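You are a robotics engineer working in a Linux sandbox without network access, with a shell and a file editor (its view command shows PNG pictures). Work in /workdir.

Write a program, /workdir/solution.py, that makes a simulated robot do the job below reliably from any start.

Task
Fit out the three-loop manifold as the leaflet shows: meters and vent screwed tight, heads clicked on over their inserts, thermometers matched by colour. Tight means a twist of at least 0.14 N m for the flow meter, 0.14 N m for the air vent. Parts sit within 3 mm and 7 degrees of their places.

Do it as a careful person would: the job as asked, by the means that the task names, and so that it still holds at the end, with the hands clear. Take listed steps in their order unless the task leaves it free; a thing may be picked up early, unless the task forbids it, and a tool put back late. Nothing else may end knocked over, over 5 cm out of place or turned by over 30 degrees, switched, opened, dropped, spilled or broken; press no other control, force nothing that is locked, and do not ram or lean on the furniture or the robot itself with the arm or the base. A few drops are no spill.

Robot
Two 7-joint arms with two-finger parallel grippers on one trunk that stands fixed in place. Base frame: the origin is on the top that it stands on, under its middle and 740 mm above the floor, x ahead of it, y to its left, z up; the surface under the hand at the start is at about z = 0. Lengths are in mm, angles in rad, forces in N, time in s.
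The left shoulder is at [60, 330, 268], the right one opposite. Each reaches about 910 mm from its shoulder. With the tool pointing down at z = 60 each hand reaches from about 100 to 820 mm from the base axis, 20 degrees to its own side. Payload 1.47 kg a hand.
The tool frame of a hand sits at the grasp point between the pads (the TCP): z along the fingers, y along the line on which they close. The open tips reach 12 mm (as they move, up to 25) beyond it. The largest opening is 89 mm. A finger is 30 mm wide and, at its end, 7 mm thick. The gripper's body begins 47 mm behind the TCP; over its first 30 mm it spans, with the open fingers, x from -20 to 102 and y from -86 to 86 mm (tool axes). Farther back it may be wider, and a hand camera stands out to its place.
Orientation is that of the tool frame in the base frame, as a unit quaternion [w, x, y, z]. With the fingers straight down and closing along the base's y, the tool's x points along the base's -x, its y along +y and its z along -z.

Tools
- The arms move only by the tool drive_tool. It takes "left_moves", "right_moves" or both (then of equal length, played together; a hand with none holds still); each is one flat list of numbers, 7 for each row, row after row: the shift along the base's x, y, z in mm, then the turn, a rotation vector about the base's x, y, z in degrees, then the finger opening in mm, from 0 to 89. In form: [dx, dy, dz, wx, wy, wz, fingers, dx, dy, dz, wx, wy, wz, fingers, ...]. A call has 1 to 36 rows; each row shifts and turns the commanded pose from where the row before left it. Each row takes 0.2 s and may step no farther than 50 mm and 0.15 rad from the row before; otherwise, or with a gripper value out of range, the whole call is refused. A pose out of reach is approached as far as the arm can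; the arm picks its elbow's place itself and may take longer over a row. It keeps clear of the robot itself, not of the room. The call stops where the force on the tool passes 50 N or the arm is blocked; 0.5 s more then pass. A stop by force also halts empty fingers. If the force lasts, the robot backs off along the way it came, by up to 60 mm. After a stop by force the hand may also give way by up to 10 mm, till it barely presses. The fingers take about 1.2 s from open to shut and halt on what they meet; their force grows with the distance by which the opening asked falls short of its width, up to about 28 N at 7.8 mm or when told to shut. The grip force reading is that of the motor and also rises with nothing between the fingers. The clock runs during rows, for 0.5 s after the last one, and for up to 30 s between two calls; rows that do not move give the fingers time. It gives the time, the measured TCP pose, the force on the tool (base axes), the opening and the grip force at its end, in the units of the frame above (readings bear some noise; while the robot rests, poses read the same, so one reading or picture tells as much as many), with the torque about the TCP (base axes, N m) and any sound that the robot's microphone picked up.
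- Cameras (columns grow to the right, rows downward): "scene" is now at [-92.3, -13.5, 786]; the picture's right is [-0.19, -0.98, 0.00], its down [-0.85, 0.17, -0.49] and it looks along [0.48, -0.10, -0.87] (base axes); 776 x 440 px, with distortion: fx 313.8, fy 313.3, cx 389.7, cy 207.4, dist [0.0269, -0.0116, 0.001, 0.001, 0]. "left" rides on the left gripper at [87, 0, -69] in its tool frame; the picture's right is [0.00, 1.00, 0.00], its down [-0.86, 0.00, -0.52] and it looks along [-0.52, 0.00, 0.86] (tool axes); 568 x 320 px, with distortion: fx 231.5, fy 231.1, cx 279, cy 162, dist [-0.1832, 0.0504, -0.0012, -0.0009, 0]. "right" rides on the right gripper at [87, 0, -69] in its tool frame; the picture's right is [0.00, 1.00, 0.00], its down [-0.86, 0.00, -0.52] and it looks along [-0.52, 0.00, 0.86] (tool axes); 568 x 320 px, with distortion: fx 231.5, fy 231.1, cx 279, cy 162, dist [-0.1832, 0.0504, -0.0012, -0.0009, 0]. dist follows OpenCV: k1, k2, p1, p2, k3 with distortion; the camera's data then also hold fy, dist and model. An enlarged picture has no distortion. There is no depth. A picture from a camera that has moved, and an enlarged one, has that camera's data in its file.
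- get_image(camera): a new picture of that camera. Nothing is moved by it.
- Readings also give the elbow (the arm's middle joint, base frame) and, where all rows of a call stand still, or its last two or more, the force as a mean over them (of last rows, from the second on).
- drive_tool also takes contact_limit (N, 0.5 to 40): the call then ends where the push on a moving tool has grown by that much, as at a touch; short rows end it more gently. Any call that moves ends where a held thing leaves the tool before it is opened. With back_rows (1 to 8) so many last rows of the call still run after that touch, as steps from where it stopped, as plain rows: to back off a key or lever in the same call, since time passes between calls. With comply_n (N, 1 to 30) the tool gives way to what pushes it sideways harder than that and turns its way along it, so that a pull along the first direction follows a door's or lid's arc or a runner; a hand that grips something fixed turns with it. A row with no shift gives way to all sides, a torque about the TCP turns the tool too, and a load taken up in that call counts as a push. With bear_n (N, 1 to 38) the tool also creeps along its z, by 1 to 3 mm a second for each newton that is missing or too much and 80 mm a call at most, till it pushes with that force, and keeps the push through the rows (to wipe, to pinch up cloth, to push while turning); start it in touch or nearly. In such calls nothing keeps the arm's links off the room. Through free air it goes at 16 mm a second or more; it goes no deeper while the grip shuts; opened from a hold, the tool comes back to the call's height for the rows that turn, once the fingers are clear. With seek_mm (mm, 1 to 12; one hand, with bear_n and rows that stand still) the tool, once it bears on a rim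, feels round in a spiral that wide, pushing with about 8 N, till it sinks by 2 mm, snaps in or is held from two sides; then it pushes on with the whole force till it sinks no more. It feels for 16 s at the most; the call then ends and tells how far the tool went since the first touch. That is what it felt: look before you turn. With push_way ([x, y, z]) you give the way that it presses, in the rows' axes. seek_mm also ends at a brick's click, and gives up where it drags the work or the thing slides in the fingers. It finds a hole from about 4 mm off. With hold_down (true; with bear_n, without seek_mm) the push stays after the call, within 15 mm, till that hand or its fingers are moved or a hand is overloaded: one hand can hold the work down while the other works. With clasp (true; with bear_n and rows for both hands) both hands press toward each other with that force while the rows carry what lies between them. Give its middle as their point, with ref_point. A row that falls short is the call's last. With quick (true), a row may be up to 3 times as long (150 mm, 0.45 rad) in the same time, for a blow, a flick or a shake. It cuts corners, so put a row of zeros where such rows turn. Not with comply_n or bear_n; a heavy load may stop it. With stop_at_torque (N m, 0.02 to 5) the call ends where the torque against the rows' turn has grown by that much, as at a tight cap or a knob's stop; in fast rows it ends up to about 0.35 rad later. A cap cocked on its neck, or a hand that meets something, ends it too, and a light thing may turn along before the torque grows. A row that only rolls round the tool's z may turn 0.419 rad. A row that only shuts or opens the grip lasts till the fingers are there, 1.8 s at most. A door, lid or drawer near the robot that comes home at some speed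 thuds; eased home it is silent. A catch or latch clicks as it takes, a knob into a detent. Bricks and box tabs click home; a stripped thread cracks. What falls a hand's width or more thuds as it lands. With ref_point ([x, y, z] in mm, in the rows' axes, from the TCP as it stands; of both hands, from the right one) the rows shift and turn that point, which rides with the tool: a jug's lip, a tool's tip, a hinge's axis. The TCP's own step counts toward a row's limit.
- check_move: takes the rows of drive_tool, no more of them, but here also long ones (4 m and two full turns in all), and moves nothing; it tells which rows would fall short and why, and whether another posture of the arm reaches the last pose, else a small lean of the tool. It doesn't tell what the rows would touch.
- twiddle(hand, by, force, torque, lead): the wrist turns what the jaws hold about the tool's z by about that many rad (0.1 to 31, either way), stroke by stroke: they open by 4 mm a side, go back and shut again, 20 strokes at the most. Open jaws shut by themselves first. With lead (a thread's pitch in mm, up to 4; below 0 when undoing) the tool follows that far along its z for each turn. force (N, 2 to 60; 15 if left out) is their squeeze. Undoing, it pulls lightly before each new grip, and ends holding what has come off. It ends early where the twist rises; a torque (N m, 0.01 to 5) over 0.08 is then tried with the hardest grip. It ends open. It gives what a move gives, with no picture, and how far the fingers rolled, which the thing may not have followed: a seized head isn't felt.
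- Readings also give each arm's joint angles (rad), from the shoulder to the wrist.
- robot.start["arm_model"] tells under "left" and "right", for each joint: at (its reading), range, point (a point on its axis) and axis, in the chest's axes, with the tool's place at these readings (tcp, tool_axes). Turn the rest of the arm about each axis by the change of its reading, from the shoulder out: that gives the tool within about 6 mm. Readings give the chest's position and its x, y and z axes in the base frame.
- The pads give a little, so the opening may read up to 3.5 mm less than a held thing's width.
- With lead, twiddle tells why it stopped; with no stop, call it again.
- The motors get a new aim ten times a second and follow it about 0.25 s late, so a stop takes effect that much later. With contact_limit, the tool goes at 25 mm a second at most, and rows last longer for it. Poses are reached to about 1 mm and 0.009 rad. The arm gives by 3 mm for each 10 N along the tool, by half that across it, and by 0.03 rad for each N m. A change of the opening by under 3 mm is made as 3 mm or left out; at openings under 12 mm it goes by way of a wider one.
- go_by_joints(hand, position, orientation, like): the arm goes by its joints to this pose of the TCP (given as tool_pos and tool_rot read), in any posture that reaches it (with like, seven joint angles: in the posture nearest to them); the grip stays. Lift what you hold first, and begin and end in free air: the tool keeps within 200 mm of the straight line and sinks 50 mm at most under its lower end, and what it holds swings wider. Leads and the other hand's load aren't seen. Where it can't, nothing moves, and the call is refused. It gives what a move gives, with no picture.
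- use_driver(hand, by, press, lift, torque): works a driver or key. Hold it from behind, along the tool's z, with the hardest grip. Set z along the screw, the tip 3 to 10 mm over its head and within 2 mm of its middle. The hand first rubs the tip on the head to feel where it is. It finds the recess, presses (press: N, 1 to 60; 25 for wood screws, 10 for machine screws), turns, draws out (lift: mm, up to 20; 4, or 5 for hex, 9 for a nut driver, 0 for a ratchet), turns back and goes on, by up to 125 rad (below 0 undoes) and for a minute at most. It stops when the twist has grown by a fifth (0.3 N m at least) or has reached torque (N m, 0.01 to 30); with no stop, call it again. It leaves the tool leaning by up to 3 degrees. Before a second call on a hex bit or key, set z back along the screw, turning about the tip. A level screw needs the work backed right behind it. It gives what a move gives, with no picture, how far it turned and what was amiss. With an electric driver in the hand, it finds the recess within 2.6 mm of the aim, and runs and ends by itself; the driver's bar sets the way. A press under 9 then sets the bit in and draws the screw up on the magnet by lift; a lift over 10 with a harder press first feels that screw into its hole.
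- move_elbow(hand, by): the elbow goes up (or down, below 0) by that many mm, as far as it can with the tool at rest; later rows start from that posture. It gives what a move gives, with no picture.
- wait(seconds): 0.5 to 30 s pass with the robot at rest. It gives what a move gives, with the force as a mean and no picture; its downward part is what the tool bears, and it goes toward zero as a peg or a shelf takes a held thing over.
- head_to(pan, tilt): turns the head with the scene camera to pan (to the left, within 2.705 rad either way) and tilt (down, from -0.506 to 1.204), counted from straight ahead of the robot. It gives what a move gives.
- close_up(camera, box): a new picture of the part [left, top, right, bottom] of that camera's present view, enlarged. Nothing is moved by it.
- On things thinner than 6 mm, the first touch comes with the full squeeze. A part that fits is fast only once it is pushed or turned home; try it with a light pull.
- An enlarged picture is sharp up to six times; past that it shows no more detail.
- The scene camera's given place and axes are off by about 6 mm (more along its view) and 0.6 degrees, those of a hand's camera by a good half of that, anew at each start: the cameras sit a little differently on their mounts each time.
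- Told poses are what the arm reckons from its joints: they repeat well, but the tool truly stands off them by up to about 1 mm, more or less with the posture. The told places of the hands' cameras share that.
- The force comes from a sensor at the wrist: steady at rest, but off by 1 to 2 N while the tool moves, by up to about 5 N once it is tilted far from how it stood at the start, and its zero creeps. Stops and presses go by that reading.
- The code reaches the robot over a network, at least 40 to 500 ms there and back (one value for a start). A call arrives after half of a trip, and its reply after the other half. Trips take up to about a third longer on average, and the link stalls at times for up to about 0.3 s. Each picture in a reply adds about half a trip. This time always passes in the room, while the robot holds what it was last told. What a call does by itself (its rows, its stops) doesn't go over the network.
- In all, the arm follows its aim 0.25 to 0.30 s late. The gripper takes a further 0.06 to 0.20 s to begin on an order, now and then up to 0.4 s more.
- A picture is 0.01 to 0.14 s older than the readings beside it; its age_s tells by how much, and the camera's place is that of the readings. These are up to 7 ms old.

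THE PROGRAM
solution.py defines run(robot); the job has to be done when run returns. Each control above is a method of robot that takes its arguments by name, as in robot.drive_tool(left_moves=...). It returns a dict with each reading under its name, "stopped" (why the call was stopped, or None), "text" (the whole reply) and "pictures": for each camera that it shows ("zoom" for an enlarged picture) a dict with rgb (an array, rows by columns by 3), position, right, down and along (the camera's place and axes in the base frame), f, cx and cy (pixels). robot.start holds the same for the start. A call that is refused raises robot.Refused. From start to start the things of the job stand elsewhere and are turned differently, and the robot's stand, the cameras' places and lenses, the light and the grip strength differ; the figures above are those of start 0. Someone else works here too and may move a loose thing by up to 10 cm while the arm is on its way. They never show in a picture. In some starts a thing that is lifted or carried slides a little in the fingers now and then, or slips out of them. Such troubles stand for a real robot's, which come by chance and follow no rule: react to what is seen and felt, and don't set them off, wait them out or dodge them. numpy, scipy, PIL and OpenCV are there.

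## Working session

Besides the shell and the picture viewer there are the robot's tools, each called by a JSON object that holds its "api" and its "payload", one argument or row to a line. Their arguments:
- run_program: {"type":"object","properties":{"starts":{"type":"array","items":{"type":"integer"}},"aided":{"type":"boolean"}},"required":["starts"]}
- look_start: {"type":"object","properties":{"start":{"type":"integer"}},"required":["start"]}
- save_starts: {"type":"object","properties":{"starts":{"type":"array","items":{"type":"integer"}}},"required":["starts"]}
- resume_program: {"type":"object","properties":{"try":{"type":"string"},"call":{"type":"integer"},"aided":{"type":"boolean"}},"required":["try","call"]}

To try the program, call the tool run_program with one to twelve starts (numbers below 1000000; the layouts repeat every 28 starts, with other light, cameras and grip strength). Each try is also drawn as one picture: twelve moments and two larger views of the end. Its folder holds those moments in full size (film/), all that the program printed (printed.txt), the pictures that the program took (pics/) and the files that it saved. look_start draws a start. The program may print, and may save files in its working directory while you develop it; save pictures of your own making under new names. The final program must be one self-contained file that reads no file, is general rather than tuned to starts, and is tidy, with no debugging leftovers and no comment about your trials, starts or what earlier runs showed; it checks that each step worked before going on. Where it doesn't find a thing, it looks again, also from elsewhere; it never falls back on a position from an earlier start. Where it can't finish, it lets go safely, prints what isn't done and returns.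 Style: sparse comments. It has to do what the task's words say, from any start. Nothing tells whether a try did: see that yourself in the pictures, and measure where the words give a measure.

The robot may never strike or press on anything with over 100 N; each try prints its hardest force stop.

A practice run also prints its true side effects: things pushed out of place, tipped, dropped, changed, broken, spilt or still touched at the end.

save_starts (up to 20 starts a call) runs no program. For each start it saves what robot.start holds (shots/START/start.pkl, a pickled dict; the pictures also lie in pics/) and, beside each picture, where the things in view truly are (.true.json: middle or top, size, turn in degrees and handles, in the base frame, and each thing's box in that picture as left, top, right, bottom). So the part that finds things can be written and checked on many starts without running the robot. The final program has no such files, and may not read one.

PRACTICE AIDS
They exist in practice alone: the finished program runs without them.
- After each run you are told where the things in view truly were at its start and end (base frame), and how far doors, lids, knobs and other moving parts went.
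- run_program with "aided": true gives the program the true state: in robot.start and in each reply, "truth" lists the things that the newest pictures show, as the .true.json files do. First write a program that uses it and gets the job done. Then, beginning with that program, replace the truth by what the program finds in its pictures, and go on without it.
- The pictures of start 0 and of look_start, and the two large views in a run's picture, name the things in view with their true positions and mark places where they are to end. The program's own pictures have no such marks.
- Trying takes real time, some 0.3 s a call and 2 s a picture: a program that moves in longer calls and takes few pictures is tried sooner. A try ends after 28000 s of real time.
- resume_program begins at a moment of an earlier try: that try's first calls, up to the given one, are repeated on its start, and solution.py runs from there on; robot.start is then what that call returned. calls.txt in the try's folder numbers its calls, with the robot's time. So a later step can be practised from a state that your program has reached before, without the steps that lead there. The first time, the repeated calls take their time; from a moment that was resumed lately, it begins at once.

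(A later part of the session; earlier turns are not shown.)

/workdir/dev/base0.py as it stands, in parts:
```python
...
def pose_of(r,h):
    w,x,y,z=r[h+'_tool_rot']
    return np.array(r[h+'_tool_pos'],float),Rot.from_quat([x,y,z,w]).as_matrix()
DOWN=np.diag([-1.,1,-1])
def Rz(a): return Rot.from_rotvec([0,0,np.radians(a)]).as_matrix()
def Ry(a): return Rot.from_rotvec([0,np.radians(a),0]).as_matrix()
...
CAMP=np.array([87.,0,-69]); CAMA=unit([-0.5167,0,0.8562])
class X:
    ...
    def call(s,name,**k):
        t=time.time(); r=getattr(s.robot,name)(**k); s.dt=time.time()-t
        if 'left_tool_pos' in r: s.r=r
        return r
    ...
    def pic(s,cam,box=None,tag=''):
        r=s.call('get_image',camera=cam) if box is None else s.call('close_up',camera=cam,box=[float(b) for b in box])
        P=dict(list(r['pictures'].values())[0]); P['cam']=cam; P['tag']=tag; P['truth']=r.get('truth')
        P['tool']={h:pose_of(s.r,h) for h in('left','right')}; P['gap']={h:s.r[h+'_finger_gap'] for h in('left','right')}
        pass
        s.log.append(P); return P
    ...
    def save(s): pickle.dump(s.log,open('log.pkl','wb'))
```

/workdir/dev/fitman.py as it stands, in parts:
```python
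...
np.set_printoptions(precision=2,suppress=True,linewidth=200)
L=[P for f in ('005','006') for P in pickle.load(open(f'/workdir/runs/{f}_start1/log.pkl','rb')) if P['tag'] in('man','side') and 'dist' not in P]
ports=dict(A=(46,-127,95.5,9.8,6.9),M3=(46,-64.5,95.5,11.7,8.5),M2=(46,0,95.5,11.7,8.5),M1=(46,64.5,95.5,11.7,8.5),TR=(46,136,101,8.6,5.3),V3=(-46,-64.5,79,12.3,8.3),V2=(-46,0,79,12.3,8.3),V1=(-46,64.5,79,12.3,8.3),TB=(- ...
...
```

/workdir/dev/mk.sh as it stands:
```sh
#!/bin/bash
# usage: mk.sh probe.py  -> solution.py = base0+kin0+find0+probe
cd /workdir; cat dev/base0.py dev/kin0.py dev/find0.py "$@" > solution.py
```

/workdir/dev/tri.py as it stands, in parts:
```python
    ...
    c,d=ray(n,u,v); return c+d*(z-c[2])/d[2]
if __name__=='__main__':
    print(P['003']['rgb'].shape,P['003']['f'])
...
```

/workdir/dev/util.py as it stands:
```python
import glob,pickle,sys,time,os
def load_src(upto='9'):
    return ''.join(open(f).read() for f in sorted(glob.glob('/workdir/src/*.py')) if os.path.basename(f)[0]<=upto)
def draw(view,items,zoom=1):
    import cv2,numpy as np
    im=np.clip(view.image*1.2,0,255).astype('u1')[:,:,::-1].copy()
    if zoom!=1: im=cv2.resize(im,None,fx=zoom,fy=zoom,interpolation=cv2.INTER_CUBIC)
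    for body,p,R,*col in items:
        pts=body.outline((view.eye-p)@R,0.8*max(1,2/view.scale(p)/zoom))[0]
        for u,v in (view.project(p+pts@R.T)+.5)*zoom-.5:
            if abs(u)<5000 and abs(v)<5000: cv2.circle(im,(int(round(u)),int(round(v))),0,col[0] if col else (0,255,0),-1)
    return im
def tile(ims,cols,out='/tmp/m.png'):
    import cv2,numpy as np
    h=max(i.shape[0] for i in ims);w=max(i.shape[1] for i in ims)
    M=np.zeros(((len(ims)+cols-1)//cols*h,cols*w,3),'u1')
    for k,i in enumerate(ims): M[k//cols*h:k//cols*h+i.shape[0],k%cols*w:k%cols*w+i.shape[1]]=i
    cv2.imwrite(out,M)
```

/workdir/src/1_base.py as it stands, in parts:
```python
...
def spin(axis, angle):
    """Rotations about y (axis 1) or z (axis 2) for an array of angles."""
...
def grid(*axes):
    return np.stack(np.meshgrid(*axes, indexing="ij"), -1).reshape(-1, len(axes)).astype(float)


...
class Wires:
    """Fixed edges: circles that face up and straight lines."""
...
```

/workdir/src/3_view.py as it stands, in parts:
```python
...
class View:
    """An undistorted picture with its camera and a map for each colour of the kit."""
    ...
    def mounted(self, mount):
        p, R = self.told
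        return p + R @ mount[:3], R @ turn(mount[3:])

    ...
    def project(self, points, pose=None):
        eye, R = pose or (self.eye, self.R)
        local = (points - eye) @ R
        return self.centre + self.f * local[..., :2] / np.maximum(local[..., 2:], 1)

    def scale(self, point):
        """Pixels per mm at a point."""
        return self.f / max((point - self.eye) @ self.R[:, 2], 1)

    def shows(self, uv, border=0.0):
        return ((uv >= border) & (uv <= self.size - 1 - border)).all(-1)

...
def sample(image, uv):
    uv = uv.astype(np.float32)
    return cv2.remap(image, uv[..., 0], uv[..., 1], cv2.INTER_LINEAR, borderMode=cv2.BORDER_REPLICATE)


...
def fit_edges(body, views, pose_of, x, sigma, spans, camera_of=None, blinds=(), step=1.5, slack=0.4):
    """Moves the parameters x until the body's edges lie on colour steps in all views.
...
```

```bash
cd /workdir/dev; cat > fitman2.py <<'E'
from util import *
exec(load_src('3'))
np.set_printoptions(precision=2,suppress=True,linewidth=200)
L=pickle.load(open('/workdir/runs/009_start22/log.pkl','rb'))
ports=dict(A=(46,-127.5,95,10.6,7.5),M3=(46,-64.6,95,12.2,9),M2=(46,0,95,12.2,9),M1=(46,64.6,95,12.2,9),TR=(46,136,101,8.8,5.4),V3=(-46,-64.6,79,12.5,8.4),V2=(-46,0,79,12.5,8.4),V1=(-46,64.6,79,12.5,8.4),TB=(-46,136,81,8.8,5.4))
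def ring(c,ro,ri): return [(np.array(c,float),ro,-1,BRASS),(np.array(c,float),ri,1,BRASS)]
views=[View(P,P['cam'],(1,1,1),np.zeros(6)) for P in L]
body=Wires([c for p in ports.values() for c in ring(p[:3],*p[3:])])
for k,P in enumerate(L): print(k,P['cam'],P['position'].round(),P['along'].round(2))
tile([draw(v,[(body,vec(290,110,0),np.eye(3))]) for v in views[:12]],3)
E
python3 fitman2.py
```

```text
0 right [290. 110. 345.] [ 0. -0. -1.]
1 right [171. 110. 328.] [ 0.44  0.   -0.9 ]
2 right [290.  51. 345.] [ 0.  0. -1.]
3 right [290. -69. 328.] [ 0.    0.44 -0.9 ]
4 right [290.  52. 328.] [-0.    0.44 -0.9 ]
5 right [290. 112. 345.] [-0.   -0.01 -1.  ]
6 right [409. 110. 328.] [-0.44 -0.   -0.9 ]
7 right [290.  50. 345.] [ 0.  0. -1.]
8 right [290. 170. 345.] [ 0. -0. -1.]
9 right [290. 169. 328.] [ 0.   -0.44 -0.9 ]
10 right [290. 289. 327.] [ 0.   -0.44 -0.9 ]
11 left [290. 110. 346.] [ 0.01 -0.   -1.  ]
12 left [290.  50. 345.] [ 0. -0. -1.]
13 left [290. 170. 346.] [ 0.  0. -1.]
14 left [290. -69. 328.] [-0.    0.44 -0.9 ]
15 left [290.  51. 328.] [ 0.    0.44 -0.9 ]
16 left [290. 110. 346.] [-0. -0. -1.]
17 left [408. 110. 328.] [-0.44  0.   -0.9 ]
18 left [290.  50. 345.] [-0. -0. -1.]
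19 left [290. 170. 345.] [-0. -0. -1.]
20 left [290. 168. 328.] [ 0.   -0.44 -0.9 ]
21 left [290. 287. 328.] [ 0.   -0.44 -0.9 ]
```

View /tmp/m.png

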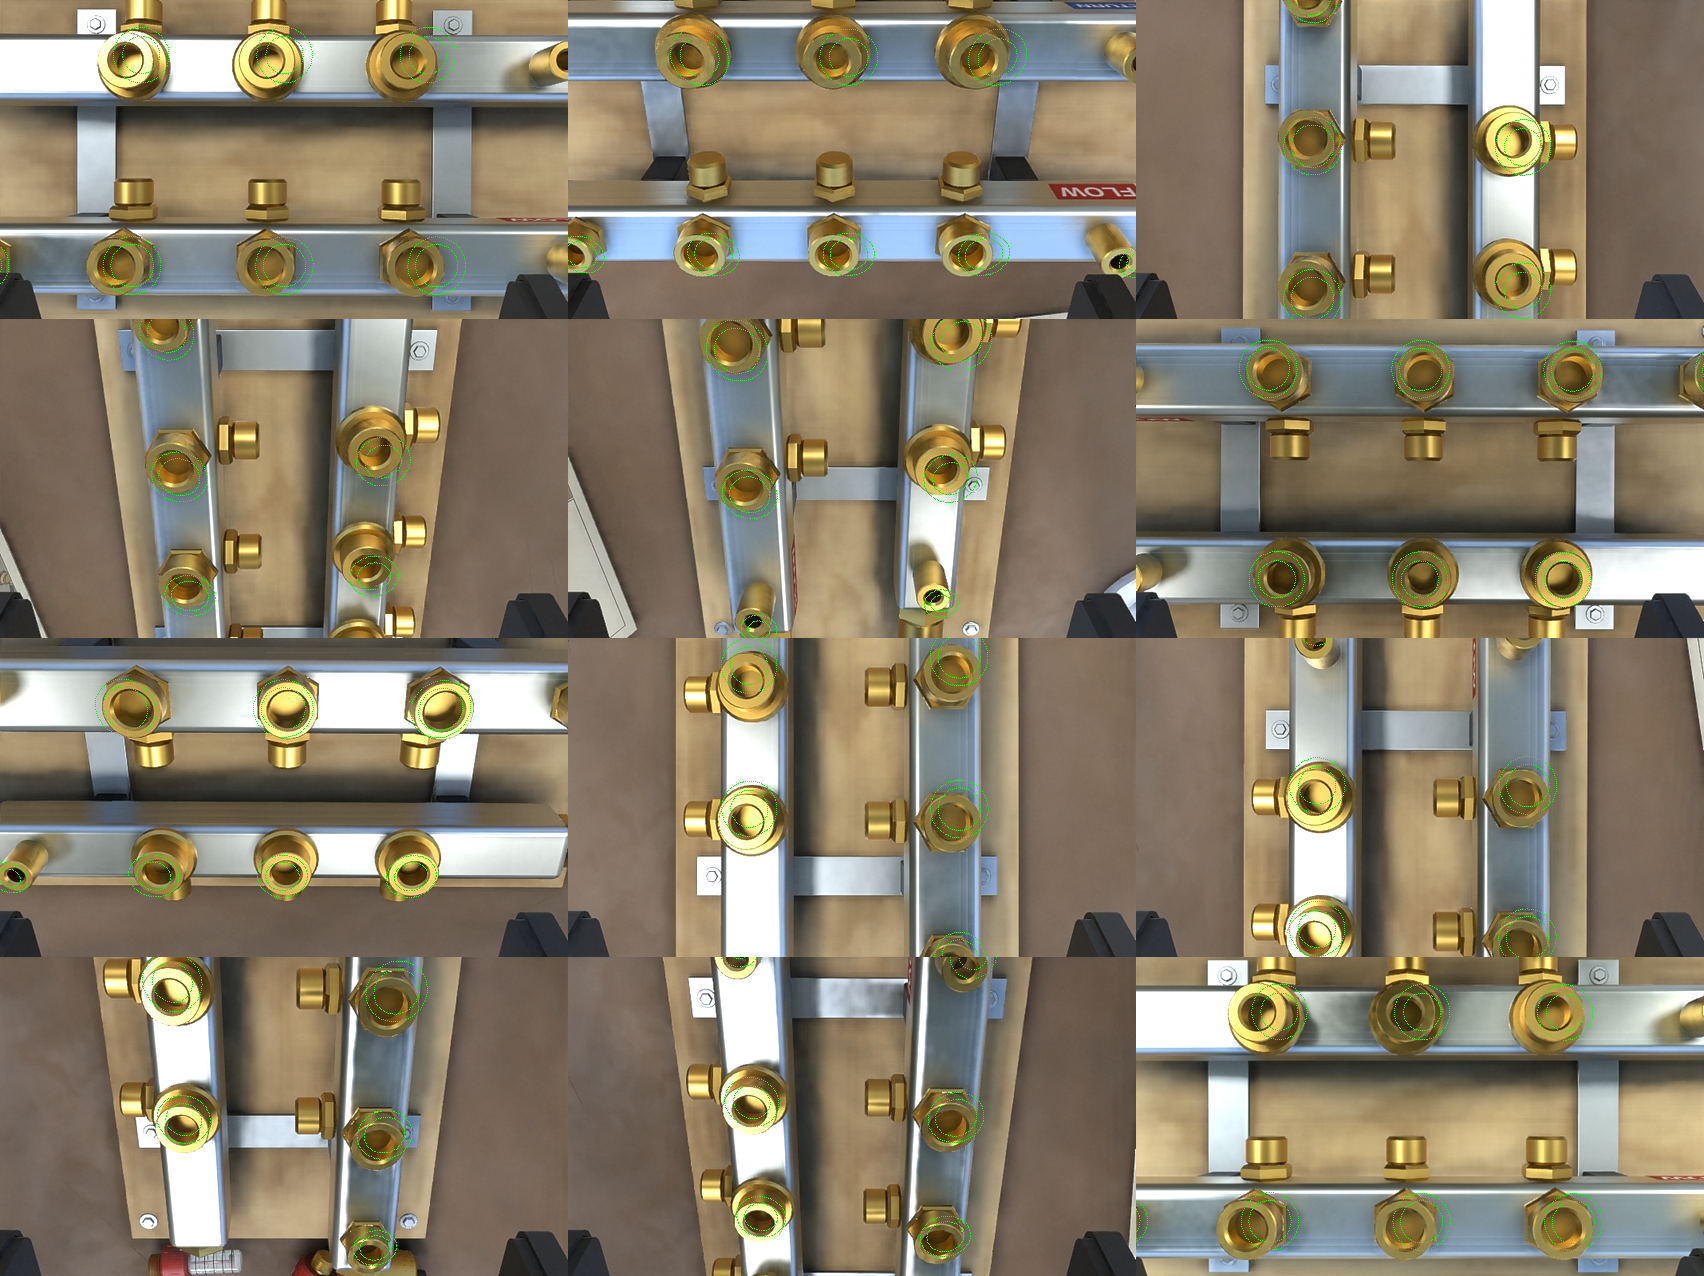

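```bash
cd /workdir; python3 - <<'E'
import json,glob,collections
S=collections.defaultdict(set)
for f in glob.glob('shots/*/pics/*.true.json'):
    for t in json.load(open(f))['things']: S[t['name']].add(tuple(t['size']))
for k,v in S.items(): print(k,sorted(v))
E
cd dev; cat > fitman2.py <<'E'
from util import *
exec(load_src('3'))
np.set_printoptions(precision=2,suppress=True,linewidth=200)
L=pickle.load(open('/workdir/runs/009_start22/log.pkl','rb'))
pt=60
ports=dict(A=(46,-pt-62,95,10.6,7.5),M3=(46,-pt,95,12.2,9),M2=(46,0,95,12.2,9),M1=(46,pt,95,12.2,9),TR=(46,pt+71,101,8.8,5.4),V3=(-46,-pt,79,12.5,8.4),V2=(-46,0,79,12.5,8.4),V1=(-46,pt,79,12.5,8.4),TB=(-46,pt+71,81,8.8,5.4))
def ring(c,ro,ri): return [(np.array(c,float),ro,-1,BRASS),(np.array(c,float),ri,1,BRASS)]
views=[View(P,P['cam'],(1,1,1),np.zeros(6)) for P in L]
x=np.r_[290,106,0,0,np.zeros(12)]
off={'right':4,'left':10}
pose=lambda x:(vec(x[0],x[1],x[3]),spin(2,x[2]))
cam=lambda x,v:v.mounted(x[off[v.camera]:off[v.camera]+6])
sg=np.r_[10,10,.02,.01,[3,3,3,.006,.006,.006]*2]
for it in range(3):
    body=Wires([c for p in ports.values() for c in ring(p[:3],*p[3:])])
    f=fit_edges(body,views,pose,x,sg,(9,6,4,2.5,1.5,1) if it==0 else (2,1),cam); x=f.x
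    print(x[:4],np.degrees(x[2]),x[4:7],np.degrees(x[7:10]),x[10:13],np.degrees(x[13:16]),f.support); print(f.shifts)
    p0,R0=pose(x)
    vs=[]
    for k,v in enumerate(views):
        w=View(L[k],v.camera,(1,1,1),x[off[v.camera]:off[v.camera]+6]); w.centre=w.centre+f.shifts[2*k:2*k+2]*w.scale(vec(300,100,85)); vs.append(w)
    for n,p in ports.items():
        res=[]
        for c in ring((0,0,0),*p[3:]):
            g=fit_edges(Wires([c]),vs,lambda y:(p0+R0@y[:3],R0@np.diag([y[3],y[3],1])),np.r_[p[:3],1.],vec(2,2,2,.05),(2.5,1.5,1,.7),slack=.05)
            res.append(g.x*[1,1,1,c[1]])
        if it==2: print(n,res[0],res[1],round(g.support,2))
        ports[n]=tuple((res[0][:3]+res[1][:3])/2)+(res[0][3],res[1][3])
body=Wires([c for p in ports.values() for c in ring(p[:3],*p[3:])])
tile([draw(v,[(body,p0,R0)]) for v in [vs[k] for k in (0,1,4,6,9,10)]],2)
E
python3 fitman2.py
```

```text
valve insert [(23.0, 23.0, 30.0)]
blue thermometer [(40.0, 40.0, 35.0)]
red thermometer [(40.0, 40.0, 35.0)]
actuator head [(40.0, 40.0, 54.0)]
flow meter [(28.0, 28.0, 62.0)]
air vent [(32.0, 32.0, 60.0)]
manifold leaflet [(420.0, 193.0, 265.0)]
meter holder [(50.0, 230.0, 24.0)]
valve holder [(120.0, 170.0, 24.0)]
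staple carton [(160.0, 110.0, 70.0)]
pipe coil [(266.0, 266.0, 48.0)]
[289.3  105.41  -0.    -0.  ] -0.17925778910719675 [ 2.7   0.33 -4.02] [-0.33 -0.13 -0.08] [1.51 1.42 3.48] [ 0.03 -0.26  0.19] 0.2141430362327564
[-0.12  0.87  0.9  -0.85  1.08  0.07 -1.79 -1.99 -0.2   0.42 -0.58  1.75 -0.58  1.1   0.6   2.9   0.62 -1.75  0.07 -1.18  0.2  -1.57 -1.8   1.66  0.48 -0.27  0.05  1.46 -0.35 -2.62  0.2  -0.29  0.4
  1.52  0.23  0.86 -0.84  1.66  0.02 -1.29  0.69  0.75  0.7  -3.01]
[289.2  105.53  -0.    -0.  ] -0.27079820927781356 [ 2.49 -0.62 -3.45] [-0.6  -0.07 -0.04] [1.94 2.07 4.72] [ 0.17 -0.34  0.24] 0.20973136961480363
[-0.16  0.52  0.49  0.12  0.18 -0.09 -0.95 -0.9  -0.11  0.02 -0.45  1.53 -0.27  1.17  0.49  0.35  0.35 -1.08  0.15 -0.56  0.45 -1.02 -0.25  0.38  0.08 -0.11 -0.44  0.25 -0.06 -1.14  0.25 -0.55  0.21
  0.3   0.29  0.6  -0.01  1.4  -0.12 -0.86 -0.28  0.79  0.17 -0.88]
[289.27 105.6   -0.01  -0.  ] -0.34163446061865593 [ 2.93 -2.07 -3.24] [-0.93 -0.13  0.02] [1.02 1.91 5.37] [ 0.12 -0.14  0.43] 0.2239115015685993
[-0.3   0.23  0.53  0.22 -0.26 -0.31 -0.65 -0.53  0.35  0.07 -0.37  1.18 -0.11  1.32  0.17 -0.08  0.32 -0.8   0.05 -0.54  0.25 -0.74 -0.24  0.26  0.01 -0.28 -0.79  0.41  0.12 -1.18  0.05 -0.28  0.21
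  0.75  0.26  0.6   0.34  1.75 -0.06 -0.78 -0.26 -0.38  0.21 -0.58]
A [  48.25 -123.57   91.76   10.65] [  48.72 -123.72   90.78    6.31] 0.21
M3 [ 46.21 -61.07  93.21  10.96] [ 45.64 -61.24  93.34   9.76] 0.16
M2 [45.65 -0.14 94.78 12.32] [45.48 -0.04 95.5   8.52] 0.22
M1 [46.43 60.88 95.58 12.16] [46.4  60.8  95.33  9.2 ] 0.2
TR [ 46.24 133.29 100.35   8.65] [ 46.14 132.73 100.01   4.92] 0.19
V3 [-44.56 -60.94  76.31  13.22] [-44.81 -61.01  77.52   8.38] 0.24
V2 [-47.14  -0.16  77.22  12.87] [-46.91  -0.25  78.3    8.49] 0.28
V1 [-47.04  60.11  76.84  13.33] [-46.27  60.26  78.44   7.96] 0.22
TB [-45.34 133.57  79.14   9.61] [-45.34 132.52  80.05   4.93] 0.15
```

View /tmp/m.png

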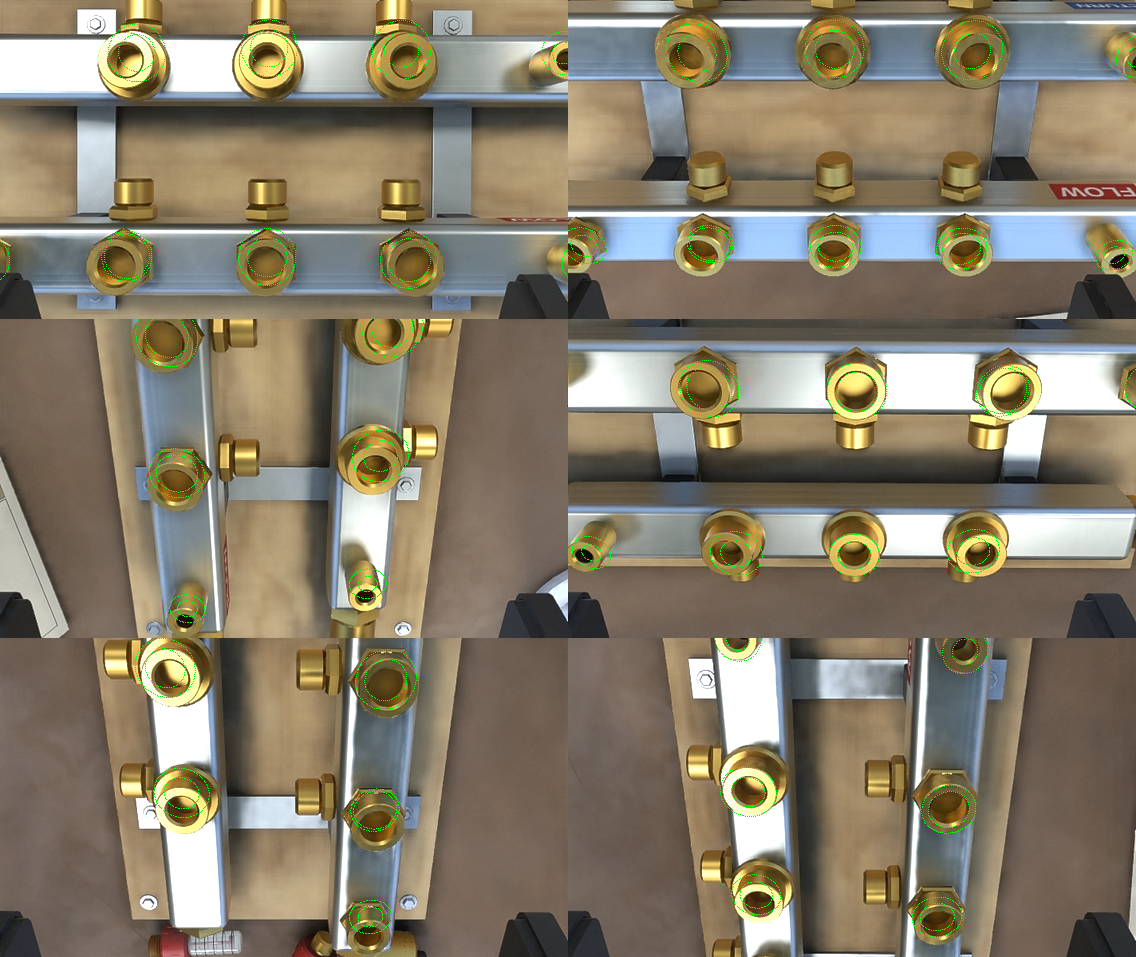

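```bash
cd /workdir/dev; cat > ringt.py <<'E'
from util import *
exec(load_src('3'))
from scipy.optimize import least_squares
np.set_printoptions(precision=2,suppress=True,linewidth=200)
def ring_scores(view, centre, outer, inner, span, px=3.0):
    half=int((outer+span+2)*px); k=int((outer+1.5)*px)
    ax=np.arange(-half,half+1)/px
    uv=view.project(centre+grid(ax,ax,[0])).reshape(len(ax),len(ax),2)
    patch=cv2.GaussianBlur(sample(view.image,uv),(0,0),1.0)
    level=patch.mean(2)+30
    gx,gy=(np.gradient(patch,axis=a)*px/level[...,None] for a in (0,1))
    xx,yy,xy=(gx*gx).sum(2),(gy*gy).sum(2),(gx*gy).sum(2)
    seen=view.shows(uv,1)
    size=np.sqrt(xx+yy)+1e-6
    gain=seen/(size*(size+0.15))
    x,y=np.meshgrid(*[np.arange(-k,k+1)/px]*2,indexing='ij')
    r,a=np.hypot(x,y),np.arctan2(y,x)
    def band(radius,width=0.3):
        w=np.exp(-0.5*((r-radius)/width)**2); return w/w.sum()
    def conv(im,ker): return cv2.matchTemplate(im.astype(np.float32),ker.astype(np.float32),cv2.TM_CCORR)
    edge=lambda radius: conv((xx-yy)*gain,band(radius)*np.cos(2*a))+conv(2*xy*gain,band(radius)*np.sin(2*a))
    flat=conv((xx+yy)*gain,band((outer+inner)/2))
    return edge(outer)+edge(inner)-flat, ax[k:-k]
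def peak(S,ax):
    i,j=np.unravel_index(np.argmax(S[1:-1,1:-1]),S[1:-1,1:-1].shape); i+=1;j+=1
    f=lambda a,b,c:np.clip((c-a)/(4*b-2*a-2*c+1e-9),-1,1)*(ax[1]-ax[0])
    return vec(ax[i]+f(*S[i-1:i+2,j]),ax[j]+f(*S[i,j-1:j+2]),0),S[i,j]
def run(L,org,pt,show):
    ports=dict(A=(46,-pt-63,95,10.6,7.5),M3=(46,-pt,95,12.2,9),M2=(46,0,95,12.2,9),M1=(46,pt,95,12.2,9),TR=(46,pt+71,101,8.8,5.4),V3=(-46,-pt,79,12.5,8.4),V2=(-46,0,79,12.5,8.4),V1=(-46,pt,79,12.5,8.4),TB=(-46,pt+71,81,8.8,5.4))
    views=[View(P,P['cam'],(1,1,1),np.zeros(6)) for P in L]
    obs=[];ims=[]
    t=time.time()
    for k,v in enumerate(views):
        items=[];out=[]
        for j,(n,p) in enumerate(ports.items()):
            c=org+p[:3]
            if not v.shows(v.project(c),15): continue
            d,s=peak(*ring_scores(v,c,p[3],p[4],12))
            out.append('%s %.2f'%(n,s))
            items.append((Wires([(c+d,r,1,0) for r in p[3:]]),np.zeros(3),np.eye(3)))
            if s>.3: obs.append((k,j,v.project(c+d),v.scale(c)))
        ims.append(draw(v,items))
    print('t',time.time()-t,len(obs))
    off={'right':0,'left':6}
    P0=np.array([org+p[:3] for p in ports.values()])
    def res(x):
        r=[(views[k].project(x[12:39].reshape(9,3)[j],views[k].mounted(x[off[views[k].camera]:][:6]))-uv)/s+x[39+2*k:41+2*k] for k,j,uv,s in obs]
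        return np.r_[np.ravel(r)/.15,x[:12]/np.array([5,5,5,.01,.01,.01]*2),x[39:]/.5,(x[12:39]-P0.ravel())/10]
    x=least_squares(res,np.r_[np.zeros(12),P0.ravel(),np.zeros(2*len(views))],loss='soft_l1').x
    print(x[:3],np.degrees(x[3:6]),x[6:9],np.degrees(x[9:12])); P=x[12:39].reshape(9,3); print(P[[2,6]].mean(0)); print((P-P[[2,6]].mean(0)*[1,1,0]).T); print(x[39:])
    e=norm(res(x)[:2*len(obs)].reshape(-1,2),axis=1)*.15; print('err',np.percentile(e,[50,80,90,95,100]))
    tile([ims[k] for k in show],2)
    return x
if __name__=='__main__':
    L=[P for f in ('005','006') for P in pickle.load(open(f'/workdir/runs/{f}_start1/log.pkl','rb')) if P['tag'] in('man','side') and 'dist' not in P and P['along'][2]<-.7]
    run(L,vec(295,108,0),64.6,(0,))
    x=run(pickle.load(open('/workdir/runs/009_start22/log.pkl','rb')),vec(290,106,0),60.5,(0,1,4,6,9,10))
    pickle.dump(x,open('/tmp/x22.pkl','wb'))
E
python3 ringt.py
```

```text
t 0.5835716724395752 45
[ 0.74 -1.34 -4.82] [ 0.02 -0.32  0.52] [0.15 1.41 1.82] [0.05 0.11 0.19]
[294.98 107.34  86.07]
[[  45.9    45.93   45.88   45.87   45.73  -45.9   -45.88  -45.92  -45.93]
 [-127.88  -64.85    0.05   64.91  136.83  -64.95   -0.05   64.74  136.47]
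 [  94.1    94.33   94.42   94.46   99.95   77.48   77.71   77.8    81.18]]
[ 0.01 -0.06 -0.02 -0.07 -0.12  0.12  0.22  0.34  0.03  0.03 -0.22 -0.04 -0.31  0.25  0.11 -0.14  0.2  -0.28  0.06 -0.1  -0.47  0.46  0.25 -0.17  0.12 -0.2 ]
err [0.04 0.05 0.06 0.08 0.12]
t 1.4998753070831299 109
[ 2.28 -0.9  -3.73] [ 0.04  0.11 -0.19] [ 1.14 -1.48  9.12] [-0.09 -0.05  0.09]
[290.38 105.11  86.07]
[[  46.17   46.06   45.97   45.92   45.82  -45.88  -45.97  -46.09  -46.27]
 [-127.5   -64.84    0.07   65.05  137.16  -65.17   -0.07   64.95  136.95]
 [  95.46   94.78   94.67   94.53  100.38   77.49   77.47   77.18   80.37]]
[-0.38  0.13  0.39  0.11 -0.19  0.67  0.1   0.16 -0.37  0.14 -0.49  0.03 -0.18 -0.53  0.1  -0.21  0.41 -0.14  0.2  -0.06  0.32 -0.22 -1.49  0.1   0.32 -0.63  0.65 -0.35  0.2   0.35  0.54 -0.31  0.33
 -0.18  0.37 -0.14 -0.79 -0.1  -0.51  0.12 -0.42  0.58 -0.28  0.82]
err [0.08 0.19 0.26 0.38 0.85]
```

View /tmp/m.png

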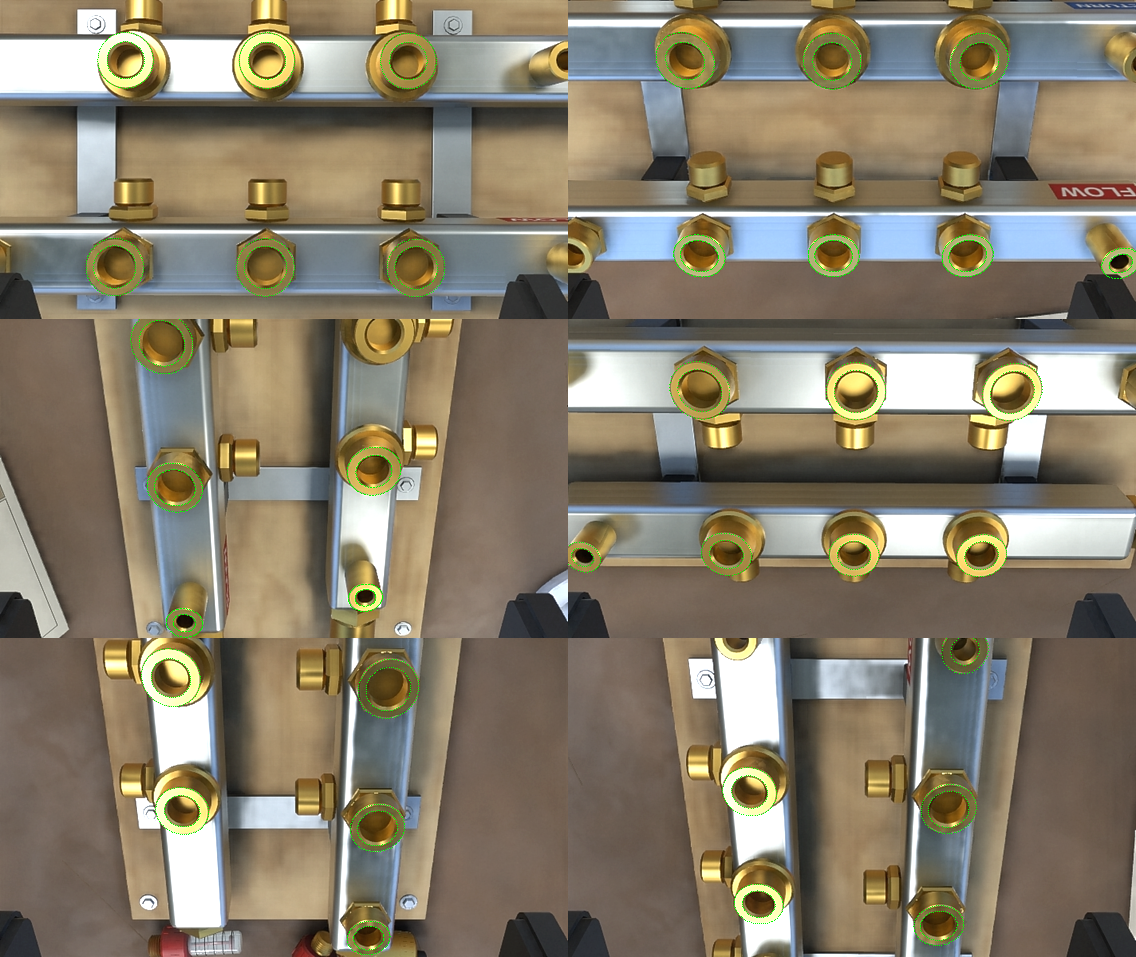

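```bash
cd /workdir
cat > dev/exp0.py <<'E'
import io,contextlib
def quiet(f,*a,**k):
    with contextlib.redirect_stdout(io.StringIO()) as s: r=f(*a,**k)
    if 'refus' in s.getvalue(): print(s.getvalue())
    return r
def note(x,h,tag):
    r=x.r; ex=[l for l in r['text'].split('\n') if not l.startswith(('left','right','chest','head p','t:'))]
    print(tag,'t%.0f'%r['t'],r[h+'_tool_pos'],'F',r[h+'_ft_force'],'T',r[h+'_torque'],'w',r[h+'_finger_gap'],r[h+'_grip_force'],r['stopped'] or '',ex or '')
def go(x,h,p,R): return quiet(goj,x,h,np.array(p,float),R)
def mv(x,h,p=None,R=None,gap=None,tag=None,**k):
    quiet(x.move,h,p,R,gap,**k)
    if tag: note(x,h,tag)
def rows(x,h,rs,tag=None,**k):
    x.call('drive_tool',**{h+'_moves':[float(v) for r in rs for v in (list(r)+[0]*(6-len(r))+[x.gap[h]])]},**k)
    if tag: note(x,h,tag)
def grip(x,h,w,tag=None):
    x.gap[h]=w; rows(x,h,[[0]],tag)
def spy(x,h,tgt,size,name=None,tag=''):
    p,R=pose_of(x.r,h); v=(np.array(tgt)-p)@R-CAMP
    z=v@CAMA; u=279+231.5*v[1]/z; w=162+231.5*(v@[-.856,0,-.517])/z; s=231.5*size/z/2
    P=x.pic(h,[u-s*1.775,w-s,u+s*1.775,w+s],tag)
    if name:
        for t in P['truth'] or []:
            if name in t['name'] and np.linalg.norm(np.array(t['centre'])-tgt)<60: print('   ',tag,t['name'],t['centre'],t['yaw'],t['tilt'])
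def watch(x,h,tgt,az,el,dist):
    R=Rz(az)@DOWN@Ry(31-el)
    return go(x,h,np.array(tgt)-R@(CAMP+CAMA*dist),R)
E
cat > /tmp/p2.py <<'E'
def run(robot):
    x=X(robot); h='right'
    M=np.array([336.4,105.1,94.5])
    watch(x,'left',M+[0,0,15],-90,65,330)
    go(x,h,[254,-190,200],Rz(180)@DOWN); grip(x,h,48)
    mv(x,h,[254,-190,52],tag='down'); grip(x,h,0,'shut'); mv(x,h,[254,-190,200],tag='up')
    go(x,h,M+[0,0,100],Rz(180)@DOWN)
    mv(x,h,M+[0,0,44],tag='over'); spy(x,'left',M+[0,0,15],90,'meter','over')
    rows(x,h,[[0,0,-2]]*12,'touch',contact_limit=4); spy(x,'left',M+[0,0,15],90,'meter','touch')
    rows(x,h,[[0]]*4,'bear',bear_n=8); spy(x,'left',M+[0,0,15],90,'meter','bear')
    grip(x,h,42,'open'); spy(x,'left',M+[0,0,15],90,'meter','open')
    for k in range(4):
        x.call('twiddle',hand=h,by=6.3,force=15,torque=0.2,lead=1.2); note(x,h,'tw'); print(x.r[h+'_joint angles'])
        spy(x,'left',M+[0,0,15],90,'meter','tw')
    x.save()
E
dev/mk.sh dev/exp0.py /tmp/p2.py
```

```text
(no output)
```

{"api": "run_program", "payload": {
  "starts": [22],
  "aided": true
}}

```text
start 22: the program ran to its end; ended at 125 s after 23 calls; force stops 0; side effects: none; picture: runs/010_start22/film.png
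truly, at the start (base frame, mm): valve insert middle [368.0, 478.0, 27.0], turned -83.0 degrees; valve insert middle [316.0, 395.0, 15.0], turned 151.0 degrees; red thermometer middle [390.0, 547.0, 22.0], turned -83.0 degrees; actuator head middle [401.0, -277.0, 20.0], turned -78.0 degrees; flow meter middle [234.0, -94.0, 14.0], turned 93.0 degrees; actuator head middle [300.0, -270.0, 20.0], turned -18.0 degrees; flow meter middle [254.0, -190.0, 45.0], turned -91.0 degrees; actuator head middle [188.0, -300.0, 20.0], turned -52.0 degrees; flow meter middle [309.0, -116.0, 14.0], turned -27.0 degrees; air vent middle [360.0, -100.0, 16.0], turned 172.0 degrees; manifold leaflet middle [564.0, 134.0, 133.0], turned -81.0 degrees; valve holder middle [364.0, 514.0, 12.0], turned -83.0 degrees; staple carton middle [570.0, 600.0, 35.0], turned -78.0 degrees; meter holder middle [286.0, -190.0, 12.0], turned -91.0 degrees
truly, at the end (base frame, mm): valve insert middle [368.0, 478.0, 27.0], turned -83.0 degrees; valve insert middle [316.0, 395.0, 15.0], turned 151.0 degrees; blue thermometer middle [191.0, 610.0, 18.0], turned 54.0 degrees; red thermometer middle [390.0, 547.0, 22.0], turned -83.0 degrees; actuator head middle [401.0, -277.0, 20.0], turned -78.0 degrees; flow meter middle [234.0, -94.0, 14.0], turned 93.0 degrees; actuator head middle [300.0, -270.0, 20.0], turned -18.0 degrees; flow meter middle [336.0, 105.0, 115.0], turned -144.0 degrees; actuator head middle [188.0, -300.0, 20.0], turned -52.0 degrees; flow meter middle [309.0, -116.0, 14.0], turned -27.0 degrees; air vent middle [360.0, -100.0, 16.0], turned 172.0 degrees; manifold leaflet middle [564.0, 134.0, 133.0], turned -81.0 degrees; valve holder middle [364.0, 514.0, 12.0], turned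 -83.0 degrees; meter holder middle [286.0, -191.0, 12.0], turned -91.0 degrees; staple carton middle [570.0, 600.0, 35.0], turned -78.0 degrees
down t10 [253.7, -190.1, 52.1] F [-0.2, 0.0, 0.3] T [0.0, -0.04, 0.0] w 48.3 0.0  
shut t11 [253.6, -190.1, 52.1] F [-0.3, 0.0, 0.1] T [-0.03, -0.02, -0.01] w 28.1 27.5  
up t13 [254.3, -189.9, 199.9] F [0.0, 0.1, -0.3] T [-0.02, -0.01, 0.0] w 28.1 27.9  
over t16 [335.8, 104.1, 138.8] F [-0.2, 0.0, -0.1] T [-0.01, -0.03, 0.0] w 28.1 27.8  
    over flow meter [336.0, 104.0, 131.0] -92.0 0
touch t18 [336.0, 104.9, 129.2] F [0.0, -0.2, -0.2] T [0.02, 0.01, 0.0] w 28.1 28.1 stopped in row 8 (right hand): the force on the tool changed by as much as was asked; the commanded pose now lies on the row's line, as far along as the tool got ["stopped in row 8 (right hand): the force on the tool changed by as much as was asked; the commanded pose now lies on the row's line, as far along as the tool got"]
    touch flow meter [336.0, 105.0, 122.0] -92.0 0
bear t20 [336.1, 105.0, 126.6] F [-3.5, -1.7, 9.0] T [-0.08, 0.09, 0.0] w 28.1 27.6  
    bear flow meter [336.0, 105.0, 120.0] -92.0 0
open t22 [336.0, 104.8, 126.6] F [-0.1, 0.0, 0.0] T [0.0, -0.01, 0.0] w 41.4 0.1  
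    open flow meter [336.0, 105.0, 120.0] -92.0 0
tw t51 [336.3, 105.2, 125.6] F [-0.1, 0.1, 0.3] T [-0.02, -0.01, 0.0] w 41.4 0.1  ['fingers rolled: 6.301', 'strokes: 4']
[0.784, 0.278, 0.236, 2.007, -0.087, 0.866, 1.087]
    tw flow meter [336.0, 105.0, 118.0] -93.0 0
tw t80 [336.1, 105.0, 124.6] F [0.2, 0.1, 0.1] T [-0.02, 0.02, 0.01] w 41.4 0.1  ['fingers rolled: 6.301', 'strokes: 4']
[0.75, 0.281, 0.272, 2.011, -0.103, 0.862, 1.11]
    tw flow meter [336.0, 105.0, 117.0] -94.0 0
tw t110 [335.9, 105.2, 123.3] F [0.1, 0.0, 0.3] T [-0.01, 0.02, 0.01] w 41.4 0.0  ['fingers rolled: 6.301', 'strokes: 4']
[0.744, 0.288, 0.283, 2.004, -0.117, 0.869, 1.152]
    tw flow meter [336.0, 105.0, 115.0] -96.0 0
tw t125 [336.7, 105.3, 123.4] F [0.1, 0.4, 0.4] T [-0.08, 0.02, 0.0] w 41.4 0.0 the twist at the wrist rose to the torque asked for ['fingers rolled: 0.716', 'strokes: 2', 'stopped: the twist at the wrist rose to the torque asked for']
[0.716, 0.291, 0.314, 2.004, -0.138, 0.869, 0.942]
    tw flow meter [336.0, 105.0, 115.0] -144.0 0
```

```bash
cd /workdir; tail -3 runs/010_start22/calls.txt | cut -c1-200; cat > /tmp/p3.py <<'E'
def run(robot):
    x=X(robot); h='right'
    M=np.array([336.4,105.1,94.5]); x.gap[h]=41.4
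    for tq in (0.3,0.45,0.7):
        x.call('twiddle',hand=h,by=1.5,force=15,torque=tq,lead=1.5); note(x,h,'tw%.2f'%tq)
        spy(x,'left',M+[0,0,15],90,'meter','tw')
    mv(x,h,M+[0,0,130]); go(x,'left',[250,450,250],DOWN)
    for c in ((330,-130,15),(330,-280,15),(200,-130,15),(200,-280,15)):
        watch(x,h,c,0,0,330); x.pic(h,[279-95,162-53,279+95,162+53],'sv')
    V=np.array([244.4,105.1,77.5]); watch(x,'right',V+[0,0,15],90,60,330)
    h='left'; R=Rz(90)@DOWN
    go(x,h,[316,395,150],R); grip(x,h,44); mv(x,h,[316,395,40]); grip(x,h,0,'shut'); mv(x,h,[316,395,200])
    go(x,h,V+[0,0,110],R); mv(x,h,V+[0,0,45],tag='over'); spy(x,'right',V+[0,0,15],90,'insert','over')
    rows(x,h,[[0,0,-2]]*12,'touch',contact_limit=4); spy(x,'right',V+[0,0,15],90,'insert','touch')
    for n in (4,8,15,25,35):
        rows(x,h,[[0]]*5,'bear%d'%n,bear_n=n); spy(x,'right',V+[0,0,15],90,'insert','bear')
    grip(x,h,40,'open'); mv(x,h,V+[0,0,130]); spy(x,'right',V+[0,0,15],90,'insert','free')
    V=np.array([336.3,242.2,100.2]); watch(x,'right',V+[0,0,15],70,60,330)
    go(x,h,[390,547,150],R); grip(x,h,60); mv(x,h,[390,547,50]); grip(x,h,0,'shut'); mv(x,h,[390,547,200])
    go(x,h,V+[0,0,110],R); mv(x,h,V+[0,0,51],tag='over'); spy(x,'right',V+[0,0,15],90,'therm','over')
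    rows(x,h,[[0,0,-2]]*14,'touch',contact_limit=4); spy(x,'right',V+[0,0,15],90,'therm','touch')
    for n in (4,8,15,25):
        rows(x,h,[[0]]*5,'bear%d'%n,bear_n=n); spy(x,'right',V+[0,0,15],90,'therm','bear')
    grip(x,h,56,'open'); mv(x,h,V+[0,0,130]); spy(x,'right',V+[0,0,15],90,'therm','free')
    x.save()
E
sed -i "s/r\['stopped'\] or '',ex or ''/ex or ''/; s/ex=\[l for l/ex=[l[:150] for l/" dev/exp0.py; dev/mk.sh dev/exp0.py /tmp/p3.py
```

```text
21 110.3 s close_up
22 124.6 s twiddle
23 124.7 s close_up
```

{"api": "resume_program", "payload": {
  "try": "010_start22",
  "call": 23,
  "aided": true
}}

```text
start 22: the program ran to its end; ended at 240 s after 62 calls; force stops 0; side effects: none; picture: runs/011_start22/film.png
truly, at the start (base frame, mm): valve insert middle [368.0, 478.0, 27.0], turned -83.0 degrees; valve insert middle [316.0, 395.0, 15.0], turned 151.0 degrees; red thermometer middle [390.0, 547.0, 22.0], turned -83.0 degrees; actuator head middle [401.0, -277.0, 20.0], turned -78.0 degrees; flow meter middle [234.0, -94.0, 14.0], turned 93.0 degrees; actuator head middle [300.0, -270.0, 20.0], turned -18.0 degrees; flow meter middle [254.0, -190.0, 45.0], turned -91.0 degrees; actuator head middle [188.0, -300.0, 20.0], turned -52.0 degrees; flow meter middle [309.0, -116.0, 14.0], turned -27.0 degrees; air vent middle [360.0, -100.0, 16.0], turned 172.0 degrees; manifold leaflet middle [564.0, 134.0, 133.0], turned -81.0 degrees; valve holder middle [364.0, 514.0, 12.0], turned -83.0 degrees; staple carton middle [570.0, 600.0, 35.0], turned -78.0 degrees; meter holder middle [286.0, -190.0, 12.0], turned -91.0 degrees
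truly, at the end (base frame, mm): valve insert middle [153.0, 487.0, 15.0], turned -32.0 degrees; valve insert middle [368.0, 478.0, 27.0], turned -83.0 degrees; valve insert middle [245.0, 104.0, 88.0], turned 147.0 degrees; blue thermometer middle [191.0, 610.0, 18.0], turned 54.0 degrees; red thermometer middle [336.0, 242.0, 98.0], turned -79.0 degrees; actuator head middle [401.0, -277.0, 20.0], turned -78.0 degrees; flow meter middle [234.0, -94.0, 14.0], turned 93.0 degrees; actuator head middle [300.0, -270.0, 20.0], turned -18.0 degrees; flow meter middle [336.0, 105.0, 115.0], turned -149.0 degrees; actuator head middle [188.0, -300.0, 20.0], turned -52.0 degrees; flow meter middle [309.0, -116.0, 14.0], turned -27.0 degrees; air vent middle [360.0, -100.0, 16.0], turned 172.0 degrees; meter holder middle [286.0, -191.0, 12.0], turned -91.0 degrees; manifold leaflet middle [564.0, 134.0, 133.0], turned -81.0 degrees; valve holder middle [363.0, 513.0, 12.0], turned -83.0 degrees
[0.2, -0.2, -0.8] T [0.02, 0.03, -0.01] w 22.8 27.5 
    over valve insert [245.0, 105.0, 97.0] 151.0 1
touch t202 [244.4, 105.0, 115.4] F [-1.0, -1.5, -0.8] T [-0.05, 0.03, 0.0] w 22.8 28.1 ["stopped in row 6 (left hand): the force on the tool changed by as much as was asked; the commanded pose now lies on the row's line, as far along as th"]
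    touch valve insert [245.0, 105.0, 90.0] 151.0 1
bear4 t204 [244.6, 105.0, 115.4] F [-3.8, -1.1, 2.7] T [0.02, 0.19, 0.0] w 22.8 27.8 
    bear valve insert [245.0, 105.0, 90.0] 151.0 0
bear8 t206 [244.5, 104.9, 115.4] F [-3.3, 2.4, 7.6] T [0.07, 0.11, 0.01] w 22.8 28.2 
    bear valve insert [245.0, 105.0, 90.0] 151.0 1
bear15 t208 [244.5, 104.8, 115.3] F [-5.3, 4.4, 12.9] T [0.16, 0.14, 0.01] w 22.8 27.8 
    bear valve insert [245.0, 105.0, 90.0] 151.0 0
bear25 t209 [244.4, 103.8, 112.1] F [-11.2, 4.9, 23.3] T [0.15, 0.28, 0.03] w 22.8 27.4 
    bear valve insert [245.0, 105.0, 90.0] 150.0 2
bear35 t211 [244.4, 102.0, 101.9] F [-11.7, 1.4, 27.0] T [0.19, 0.67, 0.04] w 22.4 28.0 
    bear valve insert [245.0, 104.0, 89.0] 148.0 3
open t213 [244.4, 102.0, 101.9] F [0.2, 0.0, -0.1] T [-0.01, 0.04, -0.01] w 39.9 0.0 
    free valve insert [245.0, 104.0, 88.0] 147.0 3
refused it found no way there; nothing moved

shut t223 [389.3, 547.1, 50.0] F [0.0, 0.2, 0.0] T [-0.03, 0.02, 0.0] w 39.5 27.2 
over t228 [336.8, 242.3, 150.5] F [0.0, 0.3, -0.6] T [-0.04, 0.01, -0.01] w 39.5 26.3 
    over red thermometer [337.0, 242.0, 122.0] -83.0 0
touch t229 [336.6, 242.6, 143.8] F [-0.1, 0.0, -0.3] T [0.0, 0.03, 0.0] w 39.5 26.8 ["stopped in row 6 (left hand): the force on the tool changed by as much as was asked; the commanded pose now lies on the row's line, as far along as th"]
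    touch red thermometer [337.0, 242.0, 115.0] -83.0 0
bear4 t231 [336.6, 242.6, 143.8] F [-1.4, 0.4, 2.6] T [0.02, 0.07, -0.01] w 39.5 27.1 
    bear red thermometer [337.0, 242.0, 115.0] -83.0 0
bear8 t233 [336.6, 242.6, 143.7] F [-3.6, 0.9, 7.3] T [0.09, 0.17, 0.0] w 39.5 26.9 
    bear red thermometer [337.0, 242.0, 115.0] -83.0 0
bear15 t235 [336.6, 242.5, 143.6] F [-7.0, 2.0, 14.7] T [0.12, 0.34, 0.0] w 39.5 26.8 
    bear red thermometer [337.0, 242.0, 115.0] -83.0 0
bear25 t237 [336.6, 242.1, 143.3] F [-11.7, 3.4, 23.9] T [0.11, 0.52, 0.02] w 39.5 27.4 
    bear red thermometer [337.0, 242.0, 115.0] -82.0 1
open t239 [336.4, 242.1, 143.6] F [0.1, -0.1, -0.3] T [0.01, 0.01, 0.0] w 56.2 0.1 
    free red thermometer [336.0, 242.0, 98.0] -79.0 0
```

```bash
cd /workdir; head -12 runs/011_start22/printed.txt | cut -c1-330; python3 - <<'E'
import pickle,sys
sys.path.insert(0,'dev')
from util import *
L=pickle.load(open('runs/011_start22/log.pkl','rb'))
print([(k,P['tag']) for k,P in enumerate(L)])
tile([L[k]['rgb'][:,124:444,::-1] for k in (2,7,8,11,12,13,14,len(L)-1)],4)
tile([L[k]['rgb'][:,:,::-1] for k in (3,4,5,6)],2,'/tmp/m2.png')
E
```

```text
tw0.30 t137 [336.8, 105.2, 123.1] F [-0.1, 0.3, 0.1] T [-0.06, -0.02, 0.0] w 41.4 0.1 ['fingers rolled: 0.017', 'strokes: 2', 'stopped: the twist at the wrist rose to the torque asked for']
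    tw flow meter [336.0, 105.0, 115.0] -147.0 0
tw0.45 t150 [336.8, 105.1, 123.0] F [0.2, 0.4, 0.1] T [-0.06, 0.03, 0.0] w 41.4 0.0 ['fingers rolled: 0.122', 'strokes: 2', 'stopped: the twist at the wrist rose to the torque asked for']
    tw flow meter [336.0, 105.0, 115.0] -146.0 0
tw0.70 t167 [335.8, 105.4, 123.2] F [0.0, 0.4, 0.2] T [-0.05, 0.0, -0.01] w 41.4 0.0 ['fingers rolled: 1.501', 'strokes: 2']
    tw flow meter [336.0, 105.0, 115.0] -149.0 0
shut t195 [315.3, 394.8, 40.6] F [0.0, -0.1, 0.0] T [0.01, 0.03, 0.0] w 22.8 28.3 
over t200 [244.7, 104.8, 123.0] F [0.2, -0.2, -0.8] T [0.02, 0.03, -0.01] w 22.8 27.5 
    over valve insert [245.0, 105.0, 97.0] 151.0 1
touch t202 [244.4, 105.0, 115.4] F [-1.0, -1.5, -0.8] T [-0.05, 0.03, 0.0] w 22.8 28.1 ["stopped in row 6 (left hand): the force on the tool changed by as much as was asked; the commanded pose now lies on the row's line, as far along as th"]
    touch valve insert [245.0, 105.0, 90.0] 151.0 1
bear4 t204 [244.6, 105.0, 115.4] F [-3.8, -1.1, 2.7] T [0.02, 0.19, 0.0] w 22.8 27.8 
[(0, 'tw'), (1, 'tw'), (2, 'tw'), (3, 'sv'), (4, 'sv'), (5, 'sv'), (6, 'sv'), (7, 'over'), (8, 'touch'), (9, 'bear'), (10, 'bear'), (11, 'bear'), (12, 'bear'), (13, 'bear'), (14, 'free'), (15, 'over'), (16, 'touch'), (17, 'bear'), (18, 'bear'), (19, 'bear'), (20, 'bear'), (21, 'free')]
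```

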